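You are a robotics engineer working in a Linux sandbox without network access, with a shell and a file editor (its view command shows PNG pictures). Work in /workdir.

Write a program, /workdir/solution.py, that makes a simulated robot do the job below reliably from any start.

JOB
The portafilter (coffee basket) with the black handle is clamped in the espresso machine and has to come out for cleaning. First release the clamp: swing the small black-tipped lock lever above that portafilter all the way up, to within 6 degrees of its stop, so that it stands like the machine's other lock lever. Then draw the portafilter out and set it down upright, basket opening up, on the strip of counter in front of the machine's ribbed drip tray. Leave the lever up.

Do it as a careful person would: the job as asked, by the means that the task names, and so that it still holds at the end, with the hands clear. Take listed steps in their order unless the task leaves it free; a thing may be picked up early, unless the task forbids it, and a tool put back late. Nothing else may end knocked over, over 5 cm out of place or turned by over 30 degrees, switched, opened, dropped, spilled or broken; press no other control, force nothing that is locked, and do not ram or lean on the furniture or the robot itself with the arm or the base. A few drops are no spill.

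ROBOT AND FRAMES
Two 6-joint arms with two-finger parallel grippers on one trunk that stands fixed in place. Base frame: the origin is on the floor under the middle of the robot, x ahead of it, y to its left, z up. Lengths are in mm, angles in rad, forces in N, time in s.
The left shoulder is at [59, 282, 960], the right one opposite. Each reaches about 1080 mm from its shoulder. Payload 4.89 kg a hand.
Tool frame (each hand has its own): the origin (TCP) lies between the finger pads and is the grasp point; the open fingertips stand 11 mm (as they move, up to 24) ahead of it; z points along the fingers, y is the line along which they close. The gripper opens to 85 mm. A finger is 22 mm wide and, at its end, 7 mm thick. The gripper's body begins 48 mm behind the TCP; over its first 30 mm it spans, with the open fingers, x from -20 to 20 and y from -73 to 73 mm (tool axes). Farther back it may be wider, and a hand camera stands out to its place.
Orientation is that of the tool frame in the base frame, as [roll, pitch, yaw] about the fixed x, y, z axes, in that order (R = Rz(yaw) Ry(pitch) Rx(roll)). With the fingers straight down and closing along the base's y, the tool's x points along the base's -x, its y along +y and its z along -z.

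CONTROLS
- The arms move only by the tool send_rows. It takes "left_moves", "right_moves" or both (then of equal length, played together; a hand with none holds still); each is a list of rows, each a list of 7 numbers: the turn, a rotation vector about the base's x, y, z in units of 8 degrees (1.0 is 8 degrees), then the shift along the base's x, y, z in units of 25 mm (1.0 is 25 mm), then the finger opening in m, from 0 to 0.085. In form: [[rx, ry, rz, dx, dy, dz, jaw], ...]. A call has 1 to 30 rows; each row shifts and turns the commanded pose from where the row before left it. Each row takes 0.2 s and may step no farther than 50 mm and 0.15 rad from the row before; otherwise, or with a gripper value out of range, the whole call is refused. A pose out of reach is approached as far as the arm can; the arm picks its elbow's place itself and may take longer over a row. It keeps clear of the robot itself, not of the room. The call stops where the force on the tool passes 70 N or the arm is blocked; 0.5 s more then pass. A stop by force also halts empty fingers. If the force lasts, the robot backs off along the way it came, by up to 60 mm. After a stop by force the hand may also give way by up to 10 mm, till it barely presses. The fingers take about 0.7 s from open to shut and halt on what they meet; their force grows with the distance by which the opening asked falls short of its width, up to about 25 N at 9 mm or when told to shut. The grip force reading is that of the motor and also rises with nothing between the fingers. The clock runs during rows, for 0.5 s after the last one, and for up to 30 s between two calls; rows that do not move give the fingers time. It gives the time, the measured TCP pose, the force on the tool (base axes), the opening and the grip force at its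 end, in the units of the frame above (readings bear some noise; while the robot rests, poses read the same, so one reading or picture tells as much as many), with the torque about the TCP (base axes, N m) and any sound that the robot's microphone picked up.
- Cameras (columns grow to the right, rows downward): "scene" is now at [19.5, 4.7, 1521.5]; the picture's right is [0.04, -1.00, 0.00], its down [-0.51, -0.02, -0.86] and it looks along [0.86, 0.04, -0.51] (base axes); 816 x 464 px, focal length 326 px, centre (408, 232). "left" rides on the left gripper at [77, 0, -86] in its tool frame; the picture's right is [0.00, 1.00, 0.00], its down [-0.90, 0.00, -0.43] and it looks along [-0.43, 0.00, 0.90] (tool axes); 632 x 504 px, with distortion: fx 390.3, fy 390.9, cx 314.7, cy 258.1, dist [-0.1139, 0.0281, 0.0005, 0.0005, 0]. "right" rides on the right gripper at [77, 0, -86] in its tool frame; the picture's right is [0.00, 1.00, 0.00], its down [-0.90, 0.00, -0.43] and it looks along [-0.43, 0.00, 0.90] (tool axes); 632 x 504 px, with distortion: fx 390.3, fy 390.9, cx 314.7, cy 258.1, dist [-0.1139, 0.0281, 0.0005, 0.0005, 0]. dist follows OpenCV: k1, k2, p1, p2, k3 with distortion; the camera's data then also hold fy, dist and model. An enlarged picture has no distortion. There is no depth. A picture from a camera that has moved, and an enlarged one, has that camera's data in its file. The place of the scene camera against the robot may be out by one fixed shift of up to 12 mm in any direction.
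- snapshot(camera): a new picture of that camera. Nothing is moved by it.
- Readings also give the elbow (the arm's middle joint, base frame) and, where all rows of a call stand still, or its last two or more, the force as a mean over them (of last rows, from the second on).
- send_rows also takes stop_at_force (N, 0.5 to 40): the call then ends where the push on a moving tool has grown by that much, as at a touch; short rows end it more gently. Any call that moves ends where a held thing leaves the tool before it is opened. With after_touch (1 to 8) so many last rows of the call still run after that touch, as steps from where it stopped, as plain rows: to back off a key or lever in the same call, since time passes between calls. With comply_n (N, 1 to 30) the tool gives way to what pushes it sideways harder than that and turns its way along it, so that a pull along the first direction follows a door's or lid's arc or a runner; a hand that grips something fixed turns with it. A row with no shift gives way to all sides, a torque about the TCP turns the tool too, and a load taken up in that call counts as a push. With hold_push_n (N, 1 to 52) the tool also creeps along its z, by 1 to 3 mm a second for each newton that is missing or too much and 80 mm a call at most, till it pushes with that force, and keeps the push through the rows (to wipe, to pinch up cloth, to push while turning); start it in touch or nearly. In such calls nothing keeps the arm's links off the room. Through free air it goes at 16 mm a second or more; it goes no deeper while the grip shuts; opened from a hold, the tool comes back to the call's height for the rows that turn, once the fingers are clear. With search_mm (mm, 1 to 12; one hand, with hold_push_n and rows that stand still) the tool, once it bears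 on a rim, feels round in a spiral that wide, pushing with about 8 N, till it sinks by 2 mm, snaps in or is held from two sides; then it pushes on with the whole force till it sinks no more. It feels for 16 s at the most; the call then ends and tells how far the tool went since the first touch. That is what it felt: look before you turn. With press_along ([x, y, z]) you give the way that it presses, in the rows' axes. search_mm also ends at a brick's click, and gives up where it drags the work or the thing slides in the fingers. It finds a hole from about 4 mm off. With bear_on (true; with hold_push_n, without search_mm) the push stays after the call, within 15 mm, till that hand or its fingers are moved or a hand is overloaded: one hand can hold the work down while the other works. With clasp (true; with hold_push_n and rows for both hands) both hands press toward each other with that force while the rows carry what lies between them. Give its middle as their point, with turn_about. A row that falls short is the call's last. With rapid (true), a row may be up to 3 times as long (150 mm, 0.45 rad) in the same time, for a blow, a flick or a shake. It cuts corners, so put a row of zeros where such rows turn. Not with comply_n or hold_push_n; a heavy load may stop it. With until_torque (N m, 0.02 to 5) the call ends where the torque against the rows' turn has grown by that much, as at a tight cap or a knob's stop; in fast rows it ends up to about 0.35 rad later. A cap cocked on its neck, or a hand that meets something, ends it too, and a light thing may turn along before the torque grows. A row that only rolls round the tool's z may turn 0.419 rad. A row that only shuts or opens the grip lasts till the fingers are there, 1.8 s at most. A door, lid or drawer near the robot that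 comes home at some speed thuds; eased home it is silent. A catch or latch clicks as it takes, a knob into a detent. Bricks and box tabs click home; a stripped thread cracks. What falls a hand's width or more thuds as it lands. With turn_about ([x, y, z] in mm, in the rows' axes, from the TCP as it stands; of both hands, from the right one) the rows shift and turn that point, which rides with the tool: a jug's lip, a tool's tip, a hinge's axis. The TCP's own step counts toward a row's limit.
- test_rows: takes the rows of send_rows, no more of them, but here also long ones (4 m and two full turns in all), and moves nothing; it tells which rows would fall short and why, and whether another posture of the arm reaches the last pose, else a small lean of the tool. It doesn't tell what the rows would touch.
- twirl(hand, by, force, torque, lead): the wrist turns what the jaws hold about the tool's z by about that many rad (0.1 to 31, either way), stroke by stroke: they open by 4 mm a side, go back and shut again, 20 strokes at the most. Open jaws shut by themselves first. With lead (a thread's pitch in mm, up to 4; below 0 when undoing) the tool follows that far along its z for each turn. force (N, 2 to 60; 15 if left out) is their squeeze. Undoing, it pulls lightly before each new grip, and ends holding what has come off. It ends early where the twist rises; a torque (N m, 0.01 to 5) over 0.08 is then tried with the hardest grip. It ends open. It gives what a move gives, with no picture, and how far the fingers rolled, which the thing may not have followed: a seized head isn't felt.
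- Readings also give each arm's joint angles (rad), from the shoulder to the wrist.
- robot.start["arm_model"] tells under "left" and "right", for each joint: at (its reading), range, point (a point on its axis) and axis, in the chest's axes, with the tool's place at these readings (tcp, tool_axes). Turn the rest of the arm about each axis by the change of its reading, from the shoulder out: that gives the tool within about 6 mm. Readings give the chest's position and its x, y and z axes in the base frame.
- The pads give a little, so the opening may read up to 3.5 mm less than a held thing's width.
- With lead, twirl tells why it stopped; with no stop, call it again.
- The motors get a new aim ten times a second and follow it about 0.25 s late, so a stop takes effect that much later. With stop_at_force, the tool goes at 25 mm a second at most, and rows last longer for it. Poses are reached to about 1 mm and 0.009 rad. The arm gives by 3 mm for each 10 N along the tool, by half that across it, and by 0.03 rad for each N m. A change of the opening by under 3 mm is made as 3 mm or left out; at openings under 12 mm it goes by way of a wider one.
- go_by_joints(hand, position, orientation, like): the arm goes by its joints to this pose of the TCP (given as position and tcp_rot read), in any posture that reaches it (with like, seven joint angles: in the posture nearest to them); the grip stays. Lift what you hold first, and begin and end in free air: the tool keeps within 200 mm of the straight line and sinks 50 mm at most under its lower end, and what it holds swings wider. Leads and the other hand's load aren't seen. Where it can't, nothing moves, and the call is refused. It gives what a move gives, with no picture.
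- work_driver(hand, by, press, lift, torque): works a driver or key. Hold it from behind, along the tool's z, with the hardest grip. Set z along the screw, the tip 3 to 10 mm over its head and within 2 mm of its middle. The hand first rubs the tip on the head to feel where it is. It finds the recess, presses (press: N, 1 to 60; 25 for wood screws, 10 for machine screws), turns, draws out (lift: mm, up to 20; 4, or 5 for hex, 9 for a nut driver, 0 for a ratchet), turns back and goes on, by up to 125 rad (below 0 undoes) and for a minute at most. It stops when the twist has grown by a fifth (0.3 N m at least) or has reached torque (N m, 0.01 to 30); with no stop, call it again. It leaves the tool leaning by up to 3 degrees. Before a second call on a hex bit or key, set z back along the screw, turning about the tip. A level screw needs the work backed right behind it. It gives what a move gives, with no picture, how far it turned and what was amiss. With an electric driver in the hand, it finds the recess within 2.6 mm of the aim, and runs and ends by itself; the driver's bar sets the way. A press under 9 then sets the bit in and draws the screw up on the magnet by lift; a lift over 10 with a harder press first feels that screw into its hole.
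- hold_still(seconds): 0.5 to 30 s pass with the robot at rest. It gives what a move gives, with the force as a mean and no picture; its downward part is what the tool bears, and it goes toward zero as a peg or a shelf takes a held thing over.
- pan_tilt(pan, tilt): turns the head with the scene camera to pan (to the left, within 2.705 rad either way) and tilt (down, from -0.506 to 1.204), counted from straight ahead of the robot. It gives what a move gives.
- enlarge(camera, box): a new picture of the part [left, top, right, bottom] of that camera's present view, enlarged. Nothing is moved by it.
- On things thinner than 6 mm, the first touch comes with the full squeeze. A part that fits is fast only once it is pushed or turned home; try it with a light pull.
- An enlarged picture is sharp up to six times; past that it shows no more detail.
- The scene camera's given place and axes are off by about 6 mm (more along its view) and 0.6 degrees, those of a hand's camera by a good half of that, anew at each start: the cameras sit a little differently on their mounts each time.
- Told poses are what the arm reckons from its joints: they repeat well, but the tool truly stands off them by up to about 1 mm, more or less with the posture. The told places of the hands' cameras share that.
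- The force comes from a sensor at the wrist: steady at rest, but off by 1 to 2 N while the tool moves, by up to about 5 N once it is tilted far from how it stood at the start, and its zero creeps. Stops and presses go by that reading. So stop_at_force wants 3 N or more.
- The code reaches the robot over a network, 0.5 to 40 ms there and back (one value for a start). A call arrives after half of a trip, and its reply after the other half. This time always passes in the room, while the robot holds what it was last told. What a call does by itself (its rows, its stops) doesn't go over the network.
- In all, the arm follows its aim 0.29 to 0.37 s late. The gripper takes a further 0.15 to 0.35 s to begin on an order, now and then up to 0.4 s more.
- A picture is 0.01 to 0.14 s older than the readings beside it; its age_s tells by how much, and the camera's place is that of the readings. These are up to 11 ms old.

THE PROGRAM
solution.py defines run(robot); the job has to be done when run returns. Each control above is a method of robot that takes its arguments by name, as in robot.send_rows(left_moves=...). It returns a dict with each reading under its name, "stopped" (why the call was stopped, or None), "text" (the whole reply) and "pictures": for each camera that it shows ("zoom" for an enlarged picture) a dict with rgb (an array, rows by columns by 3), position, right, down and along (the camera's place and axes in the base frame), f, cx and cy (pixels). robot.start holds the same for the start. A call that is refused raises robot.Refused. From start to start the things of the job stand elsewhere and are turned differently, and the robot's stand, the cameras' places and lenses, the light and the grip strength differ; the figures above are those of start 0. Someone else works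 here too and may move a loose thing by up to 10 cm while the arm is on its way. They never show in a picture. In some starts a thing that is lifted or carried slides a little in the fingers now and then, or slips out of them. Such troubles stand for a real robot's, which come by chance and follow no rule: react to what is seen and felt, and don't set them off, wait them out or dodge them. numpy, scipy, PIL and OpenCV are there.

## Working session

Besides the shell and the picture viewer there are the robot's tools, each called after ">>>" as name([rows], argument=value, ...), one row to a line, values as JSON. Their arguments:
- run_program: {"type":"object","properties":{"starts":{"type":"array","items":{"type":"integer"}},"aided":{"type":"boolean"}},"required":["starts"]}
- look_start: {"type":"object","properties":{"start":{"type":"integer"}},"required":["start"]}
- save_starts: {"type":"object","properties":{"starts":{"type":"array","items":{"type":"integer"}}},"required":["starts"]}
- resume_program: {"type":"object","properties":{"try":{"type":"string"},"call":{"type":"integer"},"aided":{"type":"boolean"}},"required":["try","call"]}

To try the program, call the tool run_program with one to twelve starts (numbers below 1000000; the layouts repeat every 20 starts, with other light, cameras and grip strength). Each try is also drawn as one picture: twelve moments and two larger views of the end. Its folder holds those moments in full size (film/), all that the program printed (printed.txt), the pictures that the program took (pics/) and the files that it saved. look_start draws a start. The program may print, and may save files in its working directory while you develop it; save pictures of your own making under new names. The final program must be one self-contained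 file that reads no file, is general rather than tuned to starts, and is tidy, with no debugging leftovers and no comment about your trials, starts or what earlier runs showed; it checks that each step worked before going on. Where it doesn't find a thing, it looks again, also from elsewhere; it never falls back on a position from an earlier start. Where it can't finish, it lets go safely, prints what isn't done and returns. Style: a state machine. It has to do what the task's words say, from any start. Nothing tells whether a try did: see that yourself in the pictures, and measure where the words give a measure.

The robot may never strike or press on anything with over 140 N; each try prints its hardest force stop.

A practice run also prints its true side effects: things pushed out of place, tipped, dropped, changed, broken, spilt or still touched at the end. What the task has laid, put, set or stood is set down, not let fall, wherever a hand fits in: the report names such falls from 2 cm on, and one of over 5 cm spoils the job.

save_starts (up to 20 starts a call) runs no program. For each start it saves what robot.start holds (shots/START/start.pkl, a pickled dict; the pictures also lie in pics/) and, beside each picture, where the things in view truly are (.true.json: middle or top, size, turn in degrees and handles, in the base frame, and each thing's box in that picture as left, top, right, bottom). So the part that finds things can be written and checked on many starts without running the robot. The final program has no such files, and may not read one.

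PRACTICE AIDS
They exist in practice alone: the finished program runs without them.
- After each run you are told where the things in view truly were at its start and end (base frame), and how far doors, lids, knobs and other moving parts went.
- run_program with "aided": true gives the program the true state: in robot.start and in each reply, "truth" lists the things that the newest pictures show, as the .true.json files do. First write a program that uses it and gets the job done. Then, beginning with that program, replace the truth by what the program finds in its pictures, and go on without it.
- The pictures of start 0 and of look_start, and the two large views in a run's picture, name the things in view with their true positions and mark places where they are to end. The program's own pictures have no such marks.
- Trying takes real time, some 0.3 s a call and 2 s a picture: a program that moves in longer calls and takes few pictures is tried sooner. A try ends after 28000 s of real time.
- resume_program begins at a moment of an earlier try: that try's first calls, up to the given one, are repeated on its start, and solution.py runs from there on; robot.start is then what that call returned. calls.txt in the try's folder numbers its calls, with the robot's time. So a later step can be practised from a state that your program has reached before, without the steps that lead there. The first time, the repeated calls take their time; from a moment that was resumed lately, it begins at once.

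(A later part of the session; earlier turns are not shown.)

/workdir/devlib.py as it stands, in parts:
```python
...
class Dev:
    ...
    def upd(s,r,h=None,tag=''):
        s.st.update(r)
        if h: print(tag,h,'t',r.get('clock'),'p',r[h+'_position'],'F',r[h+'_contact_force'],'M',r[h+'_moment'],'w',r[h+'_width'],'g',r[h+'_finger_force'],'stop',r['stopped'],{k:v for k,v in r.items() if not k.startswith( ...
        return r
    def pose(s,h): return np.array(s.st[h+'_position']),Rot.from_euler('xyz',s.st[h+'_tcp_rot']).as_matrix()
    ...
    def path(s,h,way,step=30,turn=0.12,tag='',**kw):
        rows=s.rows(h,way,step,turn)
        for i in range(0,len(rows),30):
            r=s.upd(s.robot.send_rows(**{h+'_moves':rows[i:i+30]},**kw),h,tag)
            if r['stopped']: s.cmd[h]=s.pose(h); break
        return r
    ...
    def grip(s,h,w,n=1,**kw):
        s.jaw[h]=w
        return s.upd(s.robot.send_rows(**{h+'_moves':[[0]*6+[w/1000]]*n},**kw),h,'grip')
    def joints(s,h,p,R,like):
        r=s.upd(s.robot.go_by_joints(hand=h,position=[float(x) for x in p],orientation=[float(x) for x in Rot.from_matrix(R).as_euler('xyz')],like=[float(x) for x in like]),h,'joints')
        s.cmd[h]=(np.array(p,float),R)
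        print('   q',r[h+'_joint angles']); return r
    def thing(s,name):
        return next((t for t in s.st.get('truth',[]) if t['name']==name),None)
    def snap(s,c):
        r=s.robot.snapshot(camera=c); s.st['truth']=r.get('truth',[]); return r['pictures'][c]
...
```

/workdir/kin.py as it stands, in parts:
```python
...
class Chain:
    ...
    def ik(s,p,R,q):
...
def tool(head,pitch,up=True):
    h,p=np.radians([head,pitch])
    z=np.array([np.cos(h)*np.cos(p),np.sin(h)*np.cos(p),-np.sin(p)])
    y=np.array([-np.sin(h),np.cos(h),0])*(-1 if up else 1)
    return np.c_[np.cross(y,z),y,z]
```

```bash
cd /workdir; cat > solution.py <<'EOF'
import sys; sys.path.insert(0,'/workdir')
from devlib import *
def run(robot):
    out=sys.stdout; sys.stdout=open('log.txt','w')
    try: go(robot)
    finally: sys.stdout.close(); sys.stdout=out
def go(robot):
    d=Dev(robot)
    piv=np.array(d.thing('right group lock lever')['pivot']); O=piv+[0,125,0]
    def show(c='right'):
        d.snap(c); t=d.thing('black portafilter'); print('   PF',t and (t['centre']-O,t['yaw'],t['tilt'],t['foot_top_z']))
    d.go('left',[300,400,1400])
    d.go('right',[280,-330,1330])
    c=d.ch['right']
    p=O+[-240,-180,-65]; R=tool(10,10)
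    d.joints('right',p,R,c.ik(p,R,[0.5,-0.3,0,1.5,-0.8,-1.57,0]))
    d.jaw['right']=0
    def at(a,r=84,off=24):
        a=np.radians(a); return piv+[-r*np.cos(a),0,r*np.sin(a)-off]
    d.path('right',[(at(-31)+[-60,0,-12],tool(0,0)),(at(-31)+[0,0,-12],None)],step=20)
    d.path('right',[(at(a),None) for a in (-31,-25,-19)],step=5,stop_at_force=30,tag='LEVER1')
    d.path('right',[(at(a),None) for a in range(-13,30,6)],step=5,stop_at_force=12,tag='LEVER2')
    p=d.pose('right')[0]
    d.path('right',[(p+[-8,0,-15],None),(p+[-90,0,-25],None)],step=15)
    R=tool(0,25); g=piv+[-20,0,-126]-12*R[:,2]
    d.jaw['right']=50
    d.go('right',g+[-120,0,0],R)
    d.go('right',g,R,step=5,stop_at_force=8)
    d.grip('right',0)
    d.go('right',g+[-105,0,1],step=5,stop_at_force=15,tag='OUT'); show()
    r=d.upd(robot.hold_still(seconds=0.5),'right'); print(r['text'])
    d.go('right',O+[-150,-110,-205],tool(10,25),step=12,tag='C1'); show()
    d.go('right',O+[-185,0,-215],tool(50,25),step=15,turn=0.08,tag='C2'); show()
    d.go('right',O+[-190,60,-250],tool(64,25),step=15,turn=0.08,tag='C3'); show()
    d.go('right',O+[-186,70,-280],tool(66,25),step=10,tag='C4'); show()
    d.go('right',O+[-186,70,-320],step=2,stop_at_force=5,tag='DOWN'); show()
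    d.grip('right',45)
    p,R=d.cmd['right']
    d.go('right',p-40*R[:,2]+[-0,0,30],step=8); show()
    d.go('right',O+[-280,-100,-150],tool(30,25),step=20); show('scene')
EOF
```

```text
(no output)
```

>>> run_program(starts=[0,1,2,3,5,6,7,8,9,10,11,15], aided=true)

```text
start 0: the program ran to its end; ended at 55 s after 28 calls; force stops 0; side effects: none; picture: runs/008_start0/film.png
truly, at the start (base frame, mm): right group lock lever middle [627.0, -115.0, 1287.0], turned to 55.0 degrees (shut 0.0, open 55.0); black portafilter middle [681.0, -115.0, 1187.0], turned -90.0 degrees; coffee station edge top [515.0, 30.0, 980.0], turned -90.0 degrees; left group lock lever middle [624.0, 135.0, 1336.0], turned to 0.0 degrees (shut 0.0, open 55.0); hot water knob middle [666.0, 290.0, 1395.0], turned to 0.0 degrees (shut 0.0, open 90.0); left short key middle [671.0, 168.0, 1390.0], slid to -0.0 (shut 0.0, open 4.0); left long key middle [671.0, 135.0, 1390.0], slid to -0.0 (shut 0.0, open 4.0); left group piston middle [740.0, 135.0, 1234.0], slid to 0.0 (shut 0.0, open 28.0); left flush key middle [671.0, 102.0, 1390.0], slid to -0.0 (shut 0.0, open 4.0); steam wand middle [628.0, -270.0, 1370.0], slid to 0.0 (shut 0.0, open 105.0); steam knob middle [665.0, -270.0, 1395.0], turned to 0.0 degrees (shut 0.0, open 90.0); right flush key middle [671.0, -148.0, 1390.0], slid to -0.0 (shut 0.0, open 4.0); right long key middle [671.0, -115.0, 1390.0], slid to -0.0 (shut 0.0, open 4.0); cappuccino cup middle [749.0, 300.0, 1491.0], turned 180.0 degrees; right short key middle [671.0, -82.0, 1390.0], slid to -0.0 (shut 0.0, open 4.0); cappuccino cup middle [749.0, 185.0, 1491.0], turned 180.0 degrees
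truly, at the end (base frame, mm): right group lock lever middle [624.0, -115.0, 1336.0], turned to 0.0 degrees (shut 0.0, open 55.0); black portafilter middle [502.0, 116.0, 997.0], turned -25.0 degrees; coffee station edge top [515.0, 30.0, 980.0], turned -90.0 degrees; steel milk jug middle [509.0, -326.0, 1030.0], turned 20.0 degrees; right group piston middle [740.0, -115.0, 1234.0], slid to 0.0 (shut 0.0, open 28.0); right short key middle [671.0, -82.0, 1390.0], slid to -0.0 (shut 0.0, open 4.0); right long key middle [671.0, -115.0, 1390.0], slid to -0.0 (shut 0.0, open 4.0); steam wand middle [628.0, -270.0, 1370.0], slid to 0.0 (shut 0.0, open 105.0); right flush key middle [671.0, -148.0, 1390.0], slid to -0.0 (shut 0.0, open 4.0); left group lock lever middle [624.0, 135.0, 1336.0], turned to 0.0 degrees (shut 0.0, open 55.0); hot water knob middle [666.0, 290.0, 1395.0], turned to 0.0 degrees (shut 0.0, open 90.0); steam knob middle [665.0, -270.0, 1395.0], turned to 0.0 degrees (shut 0.0, open 90.0); left flush key middle [671.0, 102.0, 1390.0], slid to -0.0 (shut 0.0, open 4.0); left group piston middle [740.0, 135.0, 1234.0], slid to 0.0 (shut 0.0, open 28.0); left long key middle [671.0, 135.0, 1390.0], slid to -0.0 (shut 0.0, open 4.0); left short key middle [671.0, 168.0, 1390.0], slid to -0.0 (shut 0.0, open 4.0)
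truly, parts that move: right group lock lever turns from 0 (shut) to 55 (open) degrees: 55 at the start, -0 to 55 on the way, 0 at the end; left group lock lever turns from 0 (shut) to 55 (open) degrees: 0 at the start, 0 to 0 on the way, 0 at the end; hot water knob turns from 0 (shut) to 90 (open) degrees: 0 at the start, 0 to 0 on the way, 0 at the end; left short key slides from 0 (shut) to 4 (open) mm: -0 at the start, -0 to -0 on the way, -0 at the end; left long key slides from 0 (shut) to 4 (open) mm: -0 at the start, -0 to -0 on the way, -0 at the end; left group piston slides from 0 (shut) to 28 (open) mm: 0 at the start, 0 to 0 on the way, 0 at the end; left flush key slides from 0 (shut) to 4 (open) mm: -0 at the start, -0 to -0 on the way, -0 at the end; steam wand slides from 0 (shut) to 105 (open) mm: 0 at the start, 0 to 0 on the way, 0 at the end

start 1: the program ran to its end; ended at 57 s after 28 calls; force stops 0; side effects: none; picture: runs/008_start1/film.png
truly, at the start (base frame, mm): right group lock lever middle [577.0, -65.0, 1287.0], turned to 55.0 degrees (shut 0.0, open 55.0); black portafilter middle [631.0, -65.0, 1187.0], turned -90.0 degrees; coffee station edge top [465.0, 80.0, 980.0], turned -90.0 degrees; left group lock lever middle [574.0, 185.0, 1336.0], turned to 0.0 degrees (shut 0.0, open 55.0); steam wand middle [578.0, -220.0, 1370.0], slid to 0.0 (shut 0.0, open 105.0); left flush key middle [621.0, 152.0, 1390.0], slid to -0.0 (shut 0.0, open 4.0); left long key middle [621.0, 185.0, 1390.0], slid to -0.0 (shut 0.0, open 4.0); left short key middle [621.0, 218.0, 1390.0], slid to -0.0 (shut 0.0, open 4.0); steam knob middle [615.0, -220.0, 1395.0], turned to 0.0 degrees (shut 0.0, open 90.0); right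 flush key middle [621.0, -98.0, 1390.0], slid to -0.0 (shut 0.0, open 4.0); right short key middle [621.0, -32.0, 1390.0], slid to -0.0 (shut 0.0, open 4.0); right long key middle [621.0, -65.0, 1390.0], slid to -0.0 (shut 0.0, open 4.0); hot water knob middle [616.0, 340.0, 1395.0], turned to 0.0 degrees (shut 0.0, open 90.0); cappuccino cup middle [699.0, 120.0, 1491.0], turned 180.0 degrees; cappuccino cup middle [699.0, 235.0, 1491.0], turned 180.0 degrees; espresso cup middle [699.0, 19.0, 1486.0], turned 180.0 degrees
truly, at the end (base frame, mm): right group lock lever middle [574.0, -65.0, 1336.0], turned to 0.0 degrees (shut 0.0, open 55.0); black portafilter middle [452.0, 167.0, 997.0], turned -24.0 degrees; coffee station edge top [465.0, 80.0, 980.0], turned -90.0 degrees; steel milk jug middle [459.0, -276.0, 1030.0], turned 20.0 degrees; hot water knob middle [616.0, 340.0, 1395.0], turned to 0.0 degrees (shut 0.0, open 90.0); left group lock lever middle [574.0, 185.0, 1336.0], turned to 0.0 degrees (shut 0.0, open 55.0); right group piston middle [690.0, -65.0, 1234.0], slid to 0.0 (shut 0.0, open 28.0); right short key middle [621.0, -32.0, 1390.0], slid to -0.0 (shut 0.0, open 4.0); right long key middle [621.0, -65.0, 1390.0], slid to -0.0 (shut 0.0, open 4.0); steam wand middle [578.0, -220.0, 1370.0], slid to 0.0 (shut 0.0, open 105.0); right flush key middle [621.0, -98.0, 1390.0], slid to -0.0 (shut 0.0, open 4.0); left short key middle [621.0, 218.0, 1390.0], slid to -0.0 (shut 0.0, open 4.0); left long key middle [621.0, 185.0, 1390.0], slid to -0.0 (shut 0.0, open 4.0); steam knob middle [615.0, -220.0, 1395.0], turned to 0.0 degrees (shut 0.0, open 90.0); left flush key middle [621.0, 152.0, 1390.0], slid to -0.0 (shut 0.0, open 4.0); left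 group piston middle [690.0, 185.0, 1234.0], slid to 0.0 (shut 0.0, open 28.0)
truly, parts that move: right group lock lever turns from 0 (shut) to 55 (open) degrees: 55 at the start, -0 to 55 on the way, 0 at the end; left group lock lever turns from 0 (shut) to 55 (open) degrees: 0 at the start, 0 to 0 on the way, 0 at the end; steam wand slides from 0 (shut) to 105 (open) mm: 0 at the start, 0 to 0 on the way, 0 at the end; left flush key slides from 0 (shut) to 4 (open) mm: -0 at the start, -0 to -0 on the way, -0 at the end; left long key slides from 0 (shut) to 4 (open) mm: -0 at the start, -0 to -0 on the way, -0 at the end; left short key slides from 0 (shut) to 4 (open) mm: -0 at the start, -0 to -0 on the way, -0 at the end; steam knob turns from 0 (shut) to 90 (open) degrees: 0 at the start, 0 to 0 on the way, 0 at the end; right flush key slides from 0 (shut) to 4 (open) mm: -0 at the start, -0 to -0 on the way, -0 at the end

start 2: the program ran to its end; ended at 54 s after 28 calls; force stops 0; side effects: none; picture: runs/008_start2/film.png
truly, at the start (base frame, mm): right group lock lever middle [577.0, -15.0, 1287.0], turned to 55.0 degrees (shut 0.0, open 55.0); black portafilter middle [631.0, -15.0, 1187.0], turned -90.0 degrees; coffee station edge top [465.0, 130.0, 980.0], turned -90.0 degrees; steam wand middle [578.0, -170.0, 1370.0], slid to 0.0 (shut 0.0, open 105.0); steam knob middle [615.0, -170.0, 1395.0], turned to 0.0 degrees (shut 0.0, open 90.0); left group lock lever middle [574.0, 235.0, 1336.0], turned to 0.0 degrees (shut 0.0, open 55.0); right flush key middle [621.0, -48.0, 1390.0], slid to -0.0 (shut 0.0, open 4.0); left flush key middle [621.0, 202.0, 1390.0], slid to -0.0 (shut 0.0, open 4.0); right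 long key middle [621.0, -15.0, 1390.0], slid to -0.0 (shut 0.0, open 4.0); left long key middle [621.0, 235.0, 1390.0], slid to -0.0 (shut 0.0, open 4.0); left short key middle [621.0, 268.0, 1390.0], slid to -0.0 (shut 0.0, open 4.0); right short key middle [621.0, 18.0, 1390.0], slid to -0.0 (shut 0.0, open 4.0); espresso cup middle [699.0, -105.0, 1486.0], turned 180.0 degrees; hot water knob middle [616.0, 390.0, 1395.0], turned to 0.0 degrees (shut 0.0, open 90.0); espresso cup middle [699.0, -18.0, 1486.0], turned 180.0 degrees; cappuccino cup middle [699.0, 170.0, 1491.0], turned 180.0 degrees
truly, at the end (base frame, mm): right group lock lever middle [574.0, -15.0, 1336.0], turned to 0.0 degrees (shut 0.0, open 55.0); black portafilter middle [451.0, 215.0, 997.0], turned -25.0 degrees; coffee station edge top [465.0, 130.0, 980.0], turned -90.0 degrees; steel milk jug middle [459.0, -226.0, 1030.0], turned 20.0 degrees; hot water knob middle [616.0, 390.0, 1395.0], turned to 0.0 degrees (shut 0.0, open 90.0); left group lock lever middle [574.0, 235.0, 1336.0], turned to 0.0 degrees (shut 0.0, open 55.0); left short key middle [621.0, 268.0, 1390.0], slid to -0.0 (shut 0.0, open 4.0); right group piston middle [690.0, -15.0, 1234.0], slid to 0.0 (shut 0.0, open 28.0); right short key middle [621.0, 18.0, 1390.0], slid to -0.0 (shut 0.0, open 4.0); right long key middle [621.0, -15.0, 1390.0], slid to -0.0 (shut 0.0, open 4.0); steam wand middle [578.0, -170.0, 1370.0], slid to 0.0 (shut 0.0, open 105.0); left long key middle [621.0, 235.0, 1390.0], slid to -0.0 (shut 0.0, open 4.0); right flush key middle [621.0, -48.0, 1390.0], slid to -0.0 (shut 0.0, open 4.0); left flush key middle [621.0, 202.0, 1390.0], slid to -0.0 (shut 0.0, open 4.0); steam knob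 middle [615.0, -170.0, 1395.0], turned to 0.0 degrees (shut 0.0, open 90.0); cappuccino cup middle [699.0, 400.0, 1491.0], turned 180.0 degrees
truly, parts that move: right group lock lever turns from 0 (shut) to 55 (open) degrees: 55 at the start, -0 to 55 on the way, 0 at the end; steam wand slides from 0 (shut) to 105 (open) mm: 0 at the start, 0 to 0 on the way, 0 at the end; steam knob turns from 0 (shut) to 90 (open) degrees: 0 at the start, 0 to 0 on the way, 0 at the end; left group lock lever turns from 0 (shut) to 55 (open) degrees: 0 at the start, 0 to 0 on the way, 0 at the end; right flush key slides from 0 (shut) to 4 (open) mm: -0 at the start, -0 to -0 on the way, -0 at the end; left flush key slides from 0 (shut) to 4 (open) mm: -0 at the start, -0 to -0 on the way, -0 at the end; right long key slides from 0 (shut) to 4 (open) mm: -0 at the start, -0 to -0 on the way, -0 at the end; left long key slides from 0 (shut) to 4 (open) mm: -0 at the start, -0 to -0 on the way, -0 at the end

start 3: the program ran to its end; ended at 55 s after 28 calls; force stops 0; side effects: none; picture: runs/008_start3/film.png
truly, at the start (base frame, mm): right group lock lever middle [627.0, -15.0, 1287.0], turned to 55.0 degrees (shut 0.0, open 55.0); black portafilter middle [681.0, -15.0, 1187.0], turned -90.0 degrees; coffee station edge top [515.0, 130.0, 980.0], turned -90.0 degrees; steam wand middle [628.0, -170.0, 1370.0], slid to 0.0 (shut 0.0, open 105.0); steam knob middle [665.0, -170.0, 1395.0], turned to 0.0 degrees (shut 0.0, open 90.0); left group lock lever middle [624.0, 235.0, 1336.0], turned to 0.0 degrees (shut 0.0, open 55.0); right flush key middle [671.0, -48.0, 1390.0], slid to -0.0 (shut 0.0, open 4.0); right long key middle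 [671.0, -15.0, 1390.0], slid to -0.0 (shut 0.0, open 4.0); left flush key middle [671.0, 202.0, 1390.0], slid to -0.0 (shut 0.0, open 4.0); left long key middle [671.0, 235.0, 1390.0], slid to -0.0 (shut 0.0, open 4.0); right short key middle [671.0, 18.0, 1390.0], slid to -0.0 (shut 0.0, open 4.0); left short key middle [671.0, 268.0, 1390.0], slid to -0.0 (shut 0.0, open 4.0); espresso cup middle [749.0, -105.0, 1486.0], turned 180.0 degrees; hot water knob middle [666.0, 390.0, 1395.0], turned to 0.0 degrees (shut 0.0, open 90.0); espresso cup middle [749.0, -18.0, 1486.0], turned 180.0 degrees; cappuccino cup middle [749.0, 170.0, 1491.0], turned 180.0 degrees
truly, at the end (base frame, mm): right group lock lever middle [624.0, -15.0, 1336.0], turned to 0.0 degrees (shut 0.0, open 55.0); black portafilter middle [501.0, 218.0, 997.0], turned -24.0 degrees; coffee station edge top [515.0, 130.0, 980.0], turned -90.0 degrees; steel milk jug middle [509.0, -226.0, 1030.0], turned 20.0 degrees; right group piston middle [740.0, -15.0, 1234.0], slid to 0.0 (shut 0.0, open 28.0); right short key middle [671.0, 18.0, 1390.0], slid to -0.0 (shut 0.0, open 4.0); right long key middle [671.0, -15.0, 1390.0], slid to -0.0 (shut 0.0, open 4.0); steam wand middle [628.0, -170.0, 1370.0], slid to 0.0 (shut 0.0, open 105.0); right flush key middle [671.0, -48.0, 1390.0], slid to -0.0 (shut 0.0, open 4.0); left group lock lever middle [624.0, 235.0, 1336.0], turned to 0.0 degrees (shut 0.0, open 55.0); hot water knob middle [666.0, 390.0, 1395.0], turned to 0.0 degrees (shut 0.0, open 90.0); left short key middle [671.0, 268.0, 1390.0], slid to -0.0 (shut 0.0, open 4.0); steam knob middle [665.0, -170.0, 1395.0], turned to 0.0 degrees (shut 0.0, open 90.0); left flush key middle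 [671.0, 202.0, 1390.0], slid to -0.0 (shut 0.0, open 4.0); left long key middle [671.0, 235.0, 1390.0], slid to -0.0 (shut 0.0, open 4.0); left group piston middle [740.0, 235.0, 1234.0], slid to 0.0 (shut 0.0, open 28.0)
truly, parts that move: right group lock lever turns from 0 (shut) to 55 (open) degrees: 55 at the start, -0 to 55 on the way, 0 at the end; steam wand slides from 0 (shut) to 105 (open) mm: 0 at the start, 0 to 0 on the way, 0 at the end; steam knob turns from 0 (shut) to 90 (open) degrees: 0 at the start, 0 to 0 on the way, 0 at the end; left group lock lever turns from 0 (shut) to 55 (open) degrees: 0 at the start, 0 to 0 on the way, 0 at the end; right flush key slides from 0 (shut) to 4 (open) mm: -0 at the start, -0 to -0 on the way, -0 at the end; right long key slides from 0 (shut) to 4 (open) mm: -0 at the start, -0 to -0 on the way, -0 at the end; left flush key slides from 0 (shut) to 4 (open) mm: -0 at the start, -0 to -0 on the way, -0 at the end; left long key slides from 0 (shut) to 4 (open) mm: -0 at the start, -0 to -0 on the way, -0 at the end

start 5: the program ran to its end; ended at 56 s after 28 calls; force stops 0; side effects: none; picture: runs/008_start5/film.png
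truly, at the start (base frame, mm): right group lock lever middle [627.0, -15.0, 1287.0], turned to 55.0 degrees (shut 0.0, open 55.0); black portafilter middle [681.0, -15.0, 1187.0], turned -90.0 degrees; coffee station edge top [515.0, 130.0, 980.0], turned -90.0 degrees; steam wand middle [628.0, -170.0, 1370.0], slid to 0.0 (shut 0.0, open 105.0); left group lock lever middle [624.0, 235.0, 1336.0], turned to 0.0 degrees (shut 0.0, open 55.0); steam knob middle [665.0, -170.0, 1395.0], turned to 0.0 degrees (shut 0.0, open 90.0); right flush key middle [671.0, -48.0, 1390.0], slid to -0.0 (shut 0.0, open 4.0); right long key middle [671.0, -15.0, 1390.0], slid to -0.0 (shut 0.0, open 4.0); left flush key middle [671.0, 202.0, 1390.0], slid to -0.0 (shut 0.0, open 4.0); left long key middle [671.0, 235.0, 1390.0], slid to -0.0 (shut 0.0, open 4.0); right short key middle [671.0, 18.0, 1390.0], slid to -0.0 (shut 0.0, open 4.0); left short key middle [671.0, 268.0, 1390.0], slid to -0.0 (shut 0.0, open 4.0); espresso cup middle [749.0, -105.0, 1486.0], turned 180.0 degrees; espresso cup middle [749.0, -18.0, 1486.0], turned 180.0 degrees; cappuccino cup middle [749.0, 170.0, 1491.0], turned 180.0 degrees; hot water knob middle [666.0, 390.0, 1395.0], turned to 0.0 degrees (shut 0.0, open 90.0)
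truly, at the end (base frame, mm): right group lock lever middle [624.0, -15.0, 1336.0], turned to 0.0 degrees (shut 0.0, open 55.0); black portafilter middle [503.0, 215.0, 997.0], turned -25.0 degrees; coffee station edge top [515.0, 130.0, 980.0], turned -90.0 degrees; steel milk jug middle [509.0, -226.0, 1030.0], turned 20.0 degrees; right group piston middle [740.0, -15.0, 1234.0], slid to 0.0 (shut 0.0, open 28.0); right short key middle [671.0, 18.0, 1390.0], slid to -0.0 (shut 0.0, open 4.0); right long key middle [671.0, -15.0, 1390.0], slid to -0.0 (shut 0.0, open 4.0); steam wand middle [628.0, -170.0, 1370.0], slid to 0.0 (shut 0.0, open 105.0); right flush key middle [671.0, -48.0, 1390.0], slid to -0.0 (shut 0.0, open 4.0); left group lock lever middle [624.0, 235.0, 1336.0], turned to 0.0 degrees (shut 0.0, open 55.0); hot water knob middle [666.0, 390.0, 1395.0], turned to 0.0 degrees (shut 0.0, open 90.0); left short key middle [671.0, 268.0, 1390.0], slid to -0.0 (shut 0.0, open 4.0); steam knob middle [665.0, -170.0, 1395.0], turned to 0.0 degrees (shut 0.0, open 90.0); left flush key middle [671.0, 202.0, 1390.0], slid to -0.0 (shut 0.0, open 4.0); left long key middle [671.0, 235.0, 1390.0], slid to -0.0 (shut 0.0, open 4.0); left group piston middle [740.0, 235.0, 1234.0], slid to 0.0 (shut 0.0, open 28.0)
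truly, parts that move: right group lock lever turns from 0 (shut) to 55 (open) degrees: 55 at the start, -0 to 55 on the way, 0 at the end; steam wand slides from 0 (shut) to 105 (open) mm: 0 at the start, 0 to 0 on the way, 0 at the end; left group lock lever turns from 0 (shut) to 55 (open) degrees: 0 at the start, 0 to 0 on the way, 0 at the end; steam knob turns from 0 (shut) to 90 (open) degrees: 0 at the start, 0 to 0 on the way, 0 at the end; right flush key slides from 0 (shut) to 4 (open) mm: -0 at the start, -0 to -0 on the way, -0 at the end; right long key slides from 0 (shut) to 4 (open) mm: -0 at the start, -0 to -0 on the way, -0 at the end; left flush key slides from 0 (shut) to 4 (open) mm: -0 at the start, -0 to -0 on the way, -0 at the end; left long key slides from 0 (shut) to 4 (open) mm: -0 at the start, -0 to -0 on the way, -0 at the end

start 6: the program ran to its end; ended at 55 s after 28 calls; force stops 0; side effects: none; picture: runs/008_start6/film.png
truly, at the start (base frame, mm): right group lock lever middle [577.0, -115.0, 1287.0], turned to 55.0 degrees (shut 0.0, open 55.0); black portafilter middle [631.0, -115.0, 1187.0], turned -90.0 degrees; coffee station edge top [465.0, 30.0, 980.0], turned -90.0 degrees; left group lock lever middle [574.0, 135.0, 1336.0], turned to 0.0 degrees (shut 0.0, open 55.0); left long key middle [621.0, 135.0, 1390.0], slid to -0.0 (shut 0.0, open 4.0); left flush key middle [621.0, 102.0, 1390.0], slid to -0.0 (shut 0.0, open 4.0); left short key middle [621.0, 168.0, 1390.0], slid to -0.0 (shut 0.0, open 4.0); steam wand middle [578.0, -270.0, 1370.0], slid to 0.0 (shut 0.0, open 105.0); hot water knob middle [616.0, 290.0, 1395.0], turned to 0.0 degrees (shut 0.0, open 90.0); steam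 knob middle [615.0, -270.0, 1395.0], turned to 0.0 degrees (shut 0.0, open 90.0); right flush key middle [621.0, -148.0, 1390.0], slid to -0.0 (shut 0.0, open 4.0); right long key middle [621.0, -115.0, 1390.0], slid to -0.0 (shut 0.0, open 4.0); right short key middle [621.0, -82.0, 1390.0], slid to -0.0 (shut 0.0, open 4.0); cappuccino cup middle [699.0, 70.0, 1491.0], turned 180.0 degrees; cappuccino cup middle [699.0, 185.0, 1491.0], turned 180.0 degrees; espresso cup middle [699.0, -31.0, 1486.0], turned 180.0 degrees
truly, at the end (base frame, mm): right group lock lever middle [574.0, -115.0, 1336.0], turned to 0.0 degrees (shut 0.0, open 55.0); black portafilter middle [452.0, 118.0, 997.0], turned -24.0 degrees; coffee station edge top [465.0, 30.0, 980.0], turned -90.0 degrees; steel milk jug middle [459.0, -326.0, 1030.0], turned 20.0 degrees; hot water knob middle [616.0, 290.0, 1395.0], turned to 0.0 degrees (shut 0.0, open 90.0); right group piston middle [690.0, -115.0, 1234.0], slid to 0.0 (shut 0.0, open 28.0); right short key middle [621.0, -82.0, 1390.0], slid to -0.0 (shut 0.0, open 4.0); right long key middle [621.0, -115.0, 1390.0], slid to -0.0 (shut 0.0, open 4.0); steam wand middle [578.0, -270.0, 1370.0], slid to 0.0 (shut 0.0, open 105.0); right flush key middle [621.0, -148.0, 1390.0], slid to -0.0 (shut 0.0, open 4.0); left group lock lever middle [574.0, 135.0, 1336.0], turned to 0.0 degrees (shut 0.0, open 55.0); left short key middle [621.0, 168.0, 1390.0], slid to -0.0 (shut 0.0, open 4.0); steam knob middle [615.0, -270.0, 1395.0], turned to 0.0 degrees (shut 0.0, open 90.0); left flush key middle [621.0, 102.0, 1390.0], slid to -0.0 (shut 0.0, open 4.0); left long key middle [621.0, 135.0, 1390.0], slid to -0.0 (shut 0.0, open 4.0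); left group piston middle [690.0, 135.0, 1234.0], slid to 0.0 (shut 0.0, open 28.0)
truly, parts that move: right group lock lever turns from 0 (shut) to 55 (open) degrees: 55 at the start, -0 to 55 on the way, 0 at the end; left group lock lever turns from 0 (shut) to 55 (open) degrees: 0 at the start, 0 to 0 on the way, 0 at the end; left long key slides from 0 (shut) to 4 (open) mm: -0 at the start, -0 to -0 on the way, -0 at the end; left flush key slides from 0 (shut) to 4 (open) mm: -0 at the start, -0 to -0 on the way, -0 at the end; left short key slides from 0 (shut) to 4 (open) mm: -0 at the start, -0 to -0 on the way, -0 at the end; steam wand slides from 0 (shut) to 105 (open) mm: 0 at the start, 0 to 0 on the way, 0 at the end; hot water knob turns from 0 (shut) to 90 (open) degrees: 0 at the start, 0 to 0 on the way, 0 at the end; steam knob turns from 0 (shut) to 90 (open) degrees: 0 at the start, 0 to 0 on the way, 0 at the end

start 7: the program ran to its end; ended at 58 s after 28 calls; force stops 0; side effects: none; picture: runs/008_start7/film.png
truly, at the start (base frame, mm): right group lock lever middle [627.0, -65.0, 1287.0], turned to 55.0 degrees (shut 0.0, open 55.0); black portafilter middle [681.0, -65.0, 1187.0], turned -90.0 degrees; coffee station edge top [515.0, 80.0, 980.0], turned -90.0 degrees; left group lock lever middle [624.0, 185.0, 1336.0], turned to 0.0 degrees (shut 0.0, open 55.0); steam wand middle [628.0, -220.0, 1370.0], slid to 0.0 (shut 0.0, open 105.0); left flush key middle [671.0, 152.0, 1390.0], slid to -0.0 (shut 0.0, open 4.0); left long key middle [671.0, 185.0, 1390.0], slid to -0.0 (shut 0.0, open 4.0); steam knob middle [665.0, -220.0, 1395.0], turned to 0.0 degrees (shut 0.0, open 90.0); left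 short key middle [671.0, 218.0, 1390.0], slid to -0.0 (shut 0.0, open 4.0); right flush key middle [671.0, -98.0, 1390.0], slid to -0.0 (shut 0.0, open 4.0); right long key middle [671.0, -65.0, 1390.0], slid to -0.0 (shut 0.0, open 4.0); right short key middle [671.0, -32.0, 1390.0], slid to -0.0 (shut 0.0, open 4.0); hot water knob middle [666.0, 340.0, 1395.0], turned to 0.0 degrees (shut 0.0, open 90.0); cappuccino cup middle [749.0, 120.0, 1491.0], turned 180.0 degrees; espresso cup middle [749.0, -155.0, 1486.0], turned 180.0 degrees; cappuccino cup middle [749.0, 235.0, 1491.0], turned 180.0 degrees
truly, at the end (base frame, mm): right group lock lever middle [624.0, -65.0, 1336.0], turned to 0.0 degrees (shut 0.0, open 55.0); black portafilter middle [502.0, 168.0, 997.0], turned -24.0 degrees; coffee station edge top [515.0, 80.0, 980.0], turned -90.0 degrees; steel milk jug middle [509.0, -276.0, 1030.0], turned 20.0 degrees; right group piston middle [740.0, -65.0, 1234.0], slid to 0.0 (shut 0.0, open 28.0); right short key middle [671.0, -32.0, 1390.0], slid to -0.0 (shut 0.0, open 4.0); right long key middle [671.0, -65.0, 1390.0], slid to -0.0 (shut 0.0, open 4.0); steam wand middle [628.0, -220.0, 1370.0], slid to 0.0 (shut 0.0, open 105.0); right flush key middle [671.0, -98.0, 1390.0], slid to -0.0 (shut 0.0, open 4.0); left group lock lever middle [624.0, 185.0, 1336.0], turned to 0.0 degrees (shut 0.0, open 55.0); hot water knob middle [666.0, 340.0, 1395.0], turned to 0.0 degrees (shut 0.0, open 90.0); steam knob middle [665.0, -220.0, 1395.0], turned to 0.0 degrees (shut 0.0, open 90.0); left flush key middle [671.0, 152.0, 1390.0], slid to -0.0 (shut 0.0, open 4.0); left short key middle [671.0, 218.0, 1390.0], slid to -0.0 (shut 0.0, open 4.0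); left group piston middle [740.0, 185.0, 1234.0], slid to 0.0 (shut 0.0, open 28.0); left long key middle [671.0, 185.0, 1390.0], slid to -0.0 (shut 0.0, open 4.0)
truly, parts that move: right group lock lever turns from 0 (shut) to 55 (open) degrees: 55 at the start, -0 to 55 on the way, 0 at the end; left group lock lever turns from 0 (shut) to 55 (open) degrees: 0 at the start, 0 to 0 on the way, 0 at the end; steam wand slides from 0 (shut) to 105 (open) mm: 0 at the start, 0 to 0 on the way, 0 at the end; left flush key slides from 0 (shut) to 4 (open) mm: -0 at the start, -0 to -0 on the way, -0 at the end; left long key slides from 0 (shut) to 4 (open) mm: -0 at the start, -0 to -0 on the way, -0 at the end; steam knob turns from 0 (shut) to 90 (open) degrees: 0 at the start, 0 to 0 on the way, 0 at the end; left short key slides from 0 (shut) to 4 (open) mm: -0 at the start, -0 to -0 on the way, -0 at the end; right flush key slides from 0 (shut) to 4 (open) mm: -0 at the start, -0 to -0 on the way, -0 at the end

start 8: the program ran to its end; ended at 57 s after 28 calls; force stops 0; side effects: none; picture: runs/008_start8/film.png
truly, at the start (base frame, mm): right group lock lever middle [627.0, -65.0, 1287.0], turned to 55.0 degrees (shut 0.0, open 55.0); black portafilter middle [681.0, -65.0, 1187.0], turned -90.0 degrees; coffee station edge top [515.0, 80.0, 980.0], turned -90.0 degrees; left group lock lever middle [624.0, 185.0, 1336.0], turned to 0.0 degrees (shut 0.0, open 55.0); steam wand middle [628.0, -220.0, 1370.0], slid to 0.0 (shut 0.0, open 105.0); left flush key middle [671.0, 152.0, 1390.0], slid to -0.0 (shut 0.0, open 4.0); left long key middle [671.0, 185.0, 1390.0], slid to -0.0 (shut 0.0, open 4.0); left short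 key middle [671.0, 218.0, 1390.0], slid to -0.0 (shut 0.0, open 4.0); steam knob middle [665.0, -220.0, 1395.0], turned to 0.0 degrees (shut 0.0, open 90.0); right short key middle [671.0, -32.0, 1390.0], slid to -0.0 (shut 0.0, open 4.0); right flush key middle [671.0, -98.0, 1390.0], slid to -0.0 (shut 0.0, open 4.0); right long key middle [671.0, -65.0, 1390.0], slid to -0.0 (shut 0.0, open 4.0); hot water knob middle [666.0, 340.0, 1395.0], turned to 0.0 degrees (shut 0.0, open 90.0); cappuccino cup middle [749.0, 120.0, 1491.0], turned 180.0 degrees; espresso cup middle [749.0, 19.0, 1486.0], turned 180.0 degrees; cappuccino cup middle [749.0, 235.0, 1491.0], turned 180.0 degrees
truly, at the end (base frame, mm): right group lock lever middle [624.0, -65.0, 1336.0], turned to 0.0 degrees (shut 0.0, open 55.0); black portafilter middle [501.0, 167.0, 997.0], turned -24.0 degrees; coffee station edge top [515.0, 80.0, 980.0], turned -90.0 degrees; steel milk jug middle [509.0, -276.0, 1030.0], turned 20.0 degrees; right group piston middle [740.0, -65.0, 1234.0], slid to 0.0 (shut 0.0, open 28.0); right short key middle [671.0, -32.0, 1390.0], slid to -0.0 (shut 0.0, open 4.0); right long key middle [671.0, -65.0, 1390.0], slid to -0.0 (shut 0.0, open 4.0); steam wand middle [628.0, -220.0, 1370.0], slid to 0.0 (shut 0.0, open 105.0); right flush key middle [671.0, -98.0, 1390.0], slid to -0.0 (shut 0.0, open 4.0); left group lock lever middle [624.0, 185.0, 1336.0], turned to 0.0 degrees (shut 0.0, open 55.0); hot water knob middle [666.0, 340.0, 1395.0], turned to 0.0 degrees (shut 0.0, open 90.0); steam knob middle [665.0, -220.0, 1395.0], turned to 0.0 degrees (shut 0.0, open 90.0); left flush key middle [671.0, 152.0, 1390.0], slid to -0.0 (shut 0.0, open 4.0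); left short key middle [671.0, 218.0, 1390.0], slid to -0.0 (shut 0.0, open 4.0); left group piston middle [740.0, 185.0, 1234.0], slid to 0.0 (shut 0.0, open 28.0); left long key middle [671.0, 185.0, 1390.0], slid to -0.0 (shut 0.0, open 4.0)
truly, parts that move: right group lock lever turns from 0 (shut) to 55 (open) degrees: 55 at the start, -0 to 55 on the way, 0 at the end; left group lock lever turns from 0 (shut) to 55 (open) degrees: 0 at the start, 0 to 0 on the way, 0 at the end; steam wand slides from 0 (shut) to 105 (open) mm: 0 at the start, 0 to 0 on the way, 0 at the end; left flush key slides from 0 (shut) to 4 (open) mm: -0 at the start, -0 to -0 on the way, -0 at the end; left long key slides from 0 (shut) to 4 (open) mm: -0 at the start, -0 to -0 on the way, -0 at the end; left short key slides from 0 (shut) to 4 (open) mm: -0 at the start, -0 to -0 on the way, -0 at the end; steam knob turns from 0 (shut) to 90 (open) degrees: 0 at the start, 0 to 0 on the way, 0 at the end; right short key slides from 0 (shut) to 4 (open) mm: -0 at the start, -0 to -0 on the way, -0 at the end

start 9: the program ran to its end; ended at 57 s after 28 calls; force stops 0; side effects: none; picture: runs/008_start9/film.png
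truly, at the start (base frame, mm): right group lock lever middle [577.0, -65.0, 1287.0], turned to 55.0 degrees (shut 0.0, open 55.0); black portafilter middle [631.0, -65.0, 1187.0], turned -90.0 degrees; coffee station edge top [465.0, 80.0, 980.0], turned -90.0 degrees; left group lock lever middle [574.0, 185.0, 1336.0], turned to 0.0 degrees (shut 0.0, open 55.0); steam wand middle [578.0, -220.0, 1370.0], slid to 0.0 (shut 0.0, open 105.0); left flush key middle [621.0, 152.0, 1390.0], slid to -0.0 (shut 0.0, open 4.0); left long key middle [621.0, 185.0, 1390.0], slid to -0.0 (shut 0.0, open 4.0); steam knob middle [615.0, -220.0, 1395.0], turned to 0.0 degrees (shut 0.0, open 90.0); left short key middle [621.0, 218.0, 1390.0], slid to -0.0 (shut 0.0, open 4.0); right flush key middle [621.0, -98.0, 1390.0], slid to -0.0 (shut 0.0, open 4.0); right long key middle [621.0, -65.0, 1390.0], slid to -0.0 (shut 0.0, open 4.0); right short key middle [621.0, -32.0, 1390.0], slid to -0.0 (shut 0.0, open 4.0); hot water knob middle [616.0, 340.0, 1395.0], turned to 0.0 degrees (shut 0.0, open 90.0); left group piston middle [690.0, 185.0, 1234.0], slid to 0.0 (shut 0.0, open 28.0); right group piston middle [690.0, -65.0, 1207.0], slid to 27.7 (shut 0.0, open 28.0)
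truly, at the end (base frame, mm): right group lock lever middle [574.0, -65.0, 1336.0], turned to 0.0 degrees (shut 0.0, open 55.0); black portafilter middle [452.0, 167.0, 997.0], turned -24.0 degrees; coffee station edge top [465.0, 80.0, 980.0], turned -90.0 degrees; steel milk jug middle [459.0, -276.0, 1030.0], turned 20.0 degrees; hot water knob middle [616.0, 340.0, 1395.0], turned to 0.0 degrees (shut 0.0, open 90.0); left group lock lever middle [574.0, 185.0, 1336.0], turned to 0.0 degrees (shut 0.0, open 55.0); right group piston middle [690.0, -65.0, 1234.0], slid to 0.0 (shut 0.0, open 28.0); right short key middle [621.0, -32.0, 1390.0], slid to -0.0 (shut 0.0, open 4.0); right long key middle [621.0, -65.0, 1390.0], slid to -0.0 (shut 0.0, open 4.0); steam wand middle [578.0, -220.0, 1370.0], slid to 0.0 (shut 0.0, open 105.0); right flush key middle [621.0, -98.0, 1390.0], slid to -0.0 (shut 0.0, open 4.0); left short key middle [621.0, 218.0, 1390.0], slid to -0.0 (shut 0.0, open 4.0); left long key middle [621.0, 185.0, 1390.0], slid to -0.0 (shut 0.0, open 4.0); steam knob middle [615.0, -220.0, 1395.0], turned to 0.0 degrees (shut 0.0, open 90.0); left flush key middle [621.0, 152.0, 1390.0], slid to -0.0 (shut 0.0, open 4.0); left group piston middle [690.0, 185.0, 1234.0], slid to 0.0 (shut 0.0, open 28.0)
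truly, parts that move: right group lock lever turns from 0 (shut) to 55 (open) degrees: 55 at the start, -0 to 55 on the way, 0 at the end; left group lock lever turns from 0 (shut) to 55 (open) degrees: 0 at the start, 0 to 0 on the way, 0 at the end; steam wand slides from 0 (shut) to 105 (open) mm: 0 at the start, 0 to 0 on the way, 0 at the end; left flush key slides from 0 (shut) to 4 (open) mm: -0 at the start, -0 to -0 on the way, -0 at the end; left long key slides from 0 (shut) to 4 (open) mm: -0 at the start, -0 to -0 on the way, -0 at the end; steam knob turns from 0 (shut) to 90 (open) degrees: 0 at the start, 0 to 0 on the way, 0 at the end; left short key slides from 0 (shut) to 4 (open) mm: -0 at the start, -0 to -0 on the way, -0 at the end; right flush key slides from 0 (shut) to 4 (open) mm: -0 at the start, -0 to -0 on the way, -0 at the end

start 10: the program ran to its end; ended at 56 s after 28 calls; force stops 0; side effects: none; picture: runs/008_start10/film.png
truly, at the start (base frame, mm): right group lock lever middle [577.0, -15.0, 1287.0], turned to 55.0 degrees (shut 0.0, open 55.0); black portafilter middle [631.0, -15.0, 1187.0], turned -90.0 degrees; coffee station edge top [465.0, 130.0, 980.0], turned -90.0 degrees; steam wand middle [578.0, -170.0, 1370.0], slid to 0.0 (shut 0.0, open 105.0); left group lock lever middle [574.0, 235.0, 1336.0], turned to 0.0 degrees (shut 0.0, open 55.0); steam knob middle [615.0, -170.0, 1395.0], turned to 0.0 degrees (shut 0.0, open 90.0); left flush key middle [621.0, 202.0, 1390.0], slid to -0.0 (shut 0.0, open 4.0); left long key middle [621.0, 235.0, 1390.0], slid to -0.0 (shut 0.0, open 4.0); left short key middle [621.0, 268.0, 1390.0], slid to -0.0 (shut 0.0, open 4.0); right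 flush key middle [621.0, -48.0, 1390.0], slid to -0.0 (shut 0.0, open 4.0); right short key middle [621.0, 18.0, 1390.0], slid to -0.0 (shut 0.0, open 4.0); right long key middle [621.0, -15.0, 1390.0], slid to -0.0 (shut 0.0, open 4.0); hot water knob middle [616.0, 390.0, 1395.0], turned to 0.0 degrees (shut 0.0, open 90.0); cappuccino cup middle [699.0, 170.0, 1491.0], turned 180.0 degrees; espresso cup middle [699.0, -105.0, 1486.0], turned 180.0 degrees; espresso cup middle [699.0, 69.0, 1486.0], turned 180.0 degrees
truly, at the end (base frame, mm): right group lock lever middle [574.0, -15.0, 1336.0], turned to 0.0 degrees (shut 0.0, open 55.0); black portafilter middle [452.0, 217.0, 997.0], turned -24.0 degrees; coffee station edge top [465.0, 130.0, 980.0], turned -90.0 degrees; steel milk jug middle [459.0, -226.0, 1030.0], turned 20.0 degrees; hot water knob middle [616.0, 390.0, 1395.0], turned to 0.0 degrees (shut 0.0, open 90.0); left group lock lever middle [574.0, 235.0, 1336.0], turned to 0.0 degrees (shut 0.0, open 55.0); left short key middle [621.0, 268.0, 1390.0], slid to -0.0 (shut 0.0, open 4.0); right group piston middle [690.0, -15.0, 1234.0], slid to 0.0 (shut 0.0, open 28.0); right short key middle [621.0, 18.0, 1390.0], slid to -0.0 (shut 0.0, open 4.0); right long key middle [621.0, -15.0, 1390.0], slid to -0.0 (shut 0.0, open 4.0); steam wand middle [578.0, -170.0, 1370.0], slid to 0.0 (shut 0.0, open 105.0); left long key middle [621.0, 235.0, 1390.0], slid to -0.0 (shut 0.0, open 4.0); right flush key middle [621.0, -48.0, 1390.0], slid to -0.0 (shut 0.0, open 4.0); left flush key middle [621.0, 202.0, 1390.0], slid to -0.0 (shut 0.0, open 4.0); steam knob middle [615.0, -170.0, 1395.0], turned to 0.0 degrees (shut 0.0, open 90.0); left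 group piston middle [690.0, 235.0, 1234.0], slid to 0.0 (shut 0.0, open 28.0)
truly, parts that move: right group lock lever turns from 0 (shut) to 55 (open) degrees: 55 at the start, -0 to 55 on the way, 0 at the end; steam wand slides from 0 (shut) to 105 (open) mm: 0 at the start, 0 to 0 on the way, 0 at the end; left group lock lever turns from 0 (shut) to 55 (open) degrees: 0 at the start, 0 to 0 on the way, 0 at the end; steam knob turns from 0 (shut) to 90 (open) degrees: 0 at the start, 0 to 0 on the way, 0 at the end; left flush key slides from 0 (shut) to 4 (open) mm: -0 at the start, -0 to -0 on the way, -0 at the end; left long key slides from 0 (shut) to 4 (open) mm: -0 at the start, -0 to -0 on the way, -0 at the end; left short key slides from 0 (shut) to 4 (open) mm: -0 at the start, -0 to -0 on the way, -0 at the end; right flush key slides from 0 (shut) to 4 (open) mm: -0 at the start, -0 to -0 on the way, -0 at the end

start 11: the program ran to its end; ended at 56 s after 28 calls; force stops 0; side effects: none; picture: runs/008_start11/film.png
truly, at the start (base frame, mm): right group lock lever middle [677.0, -15.0, 1287.0], turned to 55.0 degrees (shut 0.0, open 55.0); black portafilter middle [731.0, -15.0, 1187.0], turned -90.0 degrees; coffee station edge top [565.0, 130.0, 980.0], turned -90.0 degrees; steam wand middle [678.0, -170.0, 1370.0], slid to 0.0 (shut 0.0, open 105.0); left group lock lever middle [674.0, 235.0, 1336.0], turned to 0.0 degrees (shut 0.0, open 55.0); steam knob middle [715.0, -170.0, 1395.0], turned to 0.0 degrees (shut 0.0, open 90.0); left flush key middle [721.0, 202.0, 1390.0], slid to -0.0 (shut 0.0, open 4.0); left long key middle [721.0, 235.0, 1390.0], slid to -0.0 (shut 0.0, open 4.0); right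 flush key middle [721.0, -48.0, 1390.0], slid to -0.0 (shut 0.0, open 4.0); left short key middle [721.0, 268.0, 1390.0], slid to -0.0 (shut 0.0, open 4.0); right long key middle [721.0, -15.0, 1390.0], slid to -0.0 (shut 0.0, open 4.0); right short key middle [721.0, 18.0, 1390.0], slid to -0.0 (shut 0.0, open 4.0); hot water knob middle [716.0, 390.0, 1395.0], turned to 0.0 degrees (shut 0.0, open 90.0)
truly, at the end (base frame, mm): right group lock lever middle [674.0, -15.0, 1336.0], turned to 0.0 degrees (shut 0.0, open 55.0); black portafilter middle [551.0, 216.0, 997.0], turned -24.0 degrees; coffee station edge top [565.0, 130.0, 980.0], turned -90.0 degrees; steel milk jug middle [559.0, -226.0, 1030.0], turned 20.0 degrees; right group piston middle [790.0, -15.0, 1234.0], slid to 0.0 (shut 0.0, open 28.0); right short key middle [721.0, 18.0, 1390.0], slid to -0.0 (shut 0.0, open 4.0); right long key middle [721.0, -15.0, 1390.0], slid to -0.0 (shut 0.0, open 4.0); steam wand middle [678.0, -170.0, 1370.0], slid to 0.0 (shut 0.0, open 105.0); right flush key middle [721.0, -48.0, 1390.0], slid to -0.0 (shut 0.0, open 4.0); left group lock lever middle [674.0, 235.0, 1336.0], turned to 0.0 degrees (shut 0.0, open 55.0); steam knob middle [715.0, -170.0, 1395.0], turned to 0.0 degrees (shut 0.0, open 90.0); left flush key middle [721.0, 202.0, 1390.0], slid to -0.0 (shut 0.0, open 4.0); hot water knob middle [716.0, 390.0, 1395.0], turned to 0.0 degrees (shut 0.0, open 90.0); left group piston middle [790.0, 235.0, 1234.0], slid to 0.0 (shut 0.0, open 28.0); left long key middle [721.0, 235.0, 1390.0], slid to -0.0 (shut 0.0, open 4.0); left short key middle [721.0, 268.0, 1390.0], slid to -0.0 (shut 0.0, open 4.0)
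truly, parts that move: right group lock lever turns from 0 (shut) to 55 (open) degrees: 55 at the start, -0 to 55 on the way, 0 at the end; steam wand slides from 0 (shut) to 105 (open) mm: 0 at the start, 0 to 0 on the way, 0 at the end; left group lock lever turns from 0 (shut) to 55 (open) degrees: 0 at the start, 0 to 0 on the way, 0 at the end; steam knob turns from 0 (shut) to 90 (open) degrees: 0 at the start, 0 to 0 on the way, 0 at the end; left flush key slides from 0 (shut) to 4 (open) mm: -0 at the start, -0 to -0 on the way, -0 at the end; left long key slides from 0 (shut) to 4 (open) mm: -0 at the start, -0 to -0 on the way, -0 at the end; right flush key slides from 0 (shut) to 4 (open) mm: -0 at the start, -0 to -0 on the way, -0 at the end; left short key slides from 0 (shut) to 4 (open) mm: -0 at the start, -0 to -0 on the way, -0 at the end

start 15: the program ran to its end; ended at 55 s after 28 calls; force stops 0; side effects: none; picture: runs/008_start15/film.png
truly, at the start (base frame, mm): right group lock lever middle [677.0, -115.0, 1287.0], turned to 55.0 degrees (shut 0.0, open 55.0); black portafilter middle [731.0, -115.0, 1187.0], turned -90.0 degrees; coffee station edge top [565.0, 30.0, 980.0], turned -90.0 degrees; left group lock lever middle [674.0, 135.0, 1336.0], turned to 0.0 degrees (shut 0.0, open 55.0); left flush key middle [721.0, 102.0, 1390.0], slid to -0.0 (shut 0.0, open 4.0); left long key middle [721.0, 135.0, 1390.0], slid to -0.0 (shut 0.0, open 4.0); left short key middle [721.0, 168.0, 1390.0], slid to -0.0 (shut 0.0, open 4.0); steam wand middle [678.0, -270.0, 1370.0], slid to 0.0 (shut 0.0, open 105.0); right short key middle [721.0, -82.0, 1390.0], slid to -0.0 (shut 0.0, open 4.0); steam knob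 middle [715.0, -270.0, 1395.0], turned to 0.0 degrees (shut 0.0, open 90.0); right flush key middle [721.0, -148.0, 1390.0], slid to -0.0 (shut 0.0, open 4.0); hot water knob middle [716.0, 290.0, 1395.0], turned to 0.0 degrees (shut 0.0, open 90.0); right long key middle [721.0, -115.0, 1390.0], slid to -0.0 (shut 0.0, open 4.0); cappuccino cup middle [799.0, 70.0, 1491.0], turned 180.0 degrees; cappuccino cup middle [799.0, 185.0, 1491.0], turned 180.0 degrees; espresso cup middle [799.0, -31.0, 1486.0], turned 180.0 degrees
truly, at the end (base frame, mm): right group lock lever middle [674.0, -115.0, 1336.0], turned to 0.0 degrees (shut 0.0, open 55.0); black portafilter middle [552.0, 117.0, 997.0], turned -24.0 degrees; coffee station edge top [565.0, 30.0, 980.0], turned -90.0 degrees; steel milk jug middle [559.0, -326.0, 1030.0], turned 20.0 degrees; right group piston middle [790.0, -115.0, 1234.0], slid to 0.0 (shut 0.0, open 28.0); right short key middle [721.0, -82.0, 1390.0], slid to -0.0 (shut 0.0, open 4.0); right long key middle [721.0, -115.0, 1390.0], slid to -0.0 (shut 0.0, open 4.0); steam wand middle [678.0, -270.0, 1370.0], slid to 0.0 (shut 0.0, open 105.0); right flush key middle [721.0, -148.0, 1390.0], slid to -0.0 (shut 0.0, open 4.0); left group lock lever middle [674.0, 135.0, 1336.0], turned to 0.0 degrees (shut 0.0, open 55.0); steam knob middle [715.0, -270.0, 1395.0], turned to 0.0 degrees (shut 0.0, open 90.0); left flush key middle [721.0, 102.0, 1390.0], slid to -0.0 (shut 0.0, open 4.0); left group piston middle [790.0, 135.0, 1234.0], slid to 0.0 (shut 0.0, open 28.0); left long key middle [721.0, 135.0, 1390.0], slid to -0.0 (shut 0.0, open 4.0); hot water knob middle [716.0, 290.0, 1395.0], turned to 0.0 degrees (shut 0.0, open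 90.0); left short key middle [721.0, 168.0, 1390.0], slid to -0.0 (shut 0.0, open 4.0)
truly, parts that move: right group lock lever turns from 0 (shut) to 55 (open) degrees: 55 at the start, -0 to 55 on the way, 0 at the end; left group lock lever turns from 0 (shut) to 55 (open) degrees: 0 at the start, 0 to 0 on the way, 0 at the end; left flush key slides from 0 (shut) to 4 (open) mm: -0 at the start, -0 to -0 on the way, -0 at the end; left long key slides from 0 (shut) to 4 (open) mm: -0 at the start, -0 to -0 on the way, -0 at the end; left short key slides from 0 (shut) to 4 (open) mm: -0 at the start, -0 to -0 on the way, -0 at the end; steam wand slides from 0 (shut) to 105 (open) mm: 0 at the start, 0 to 0 on the way, 0 at the end; right short key slides from 0 (shut) to 4 (open) mm: -0 at the start, -0 to -0 on the way, -0 at the end; steam knob turns from 0 (shut) to 90 (open) degrees: 0 at the start, 0 to 0 on the way, 0 at the end
```

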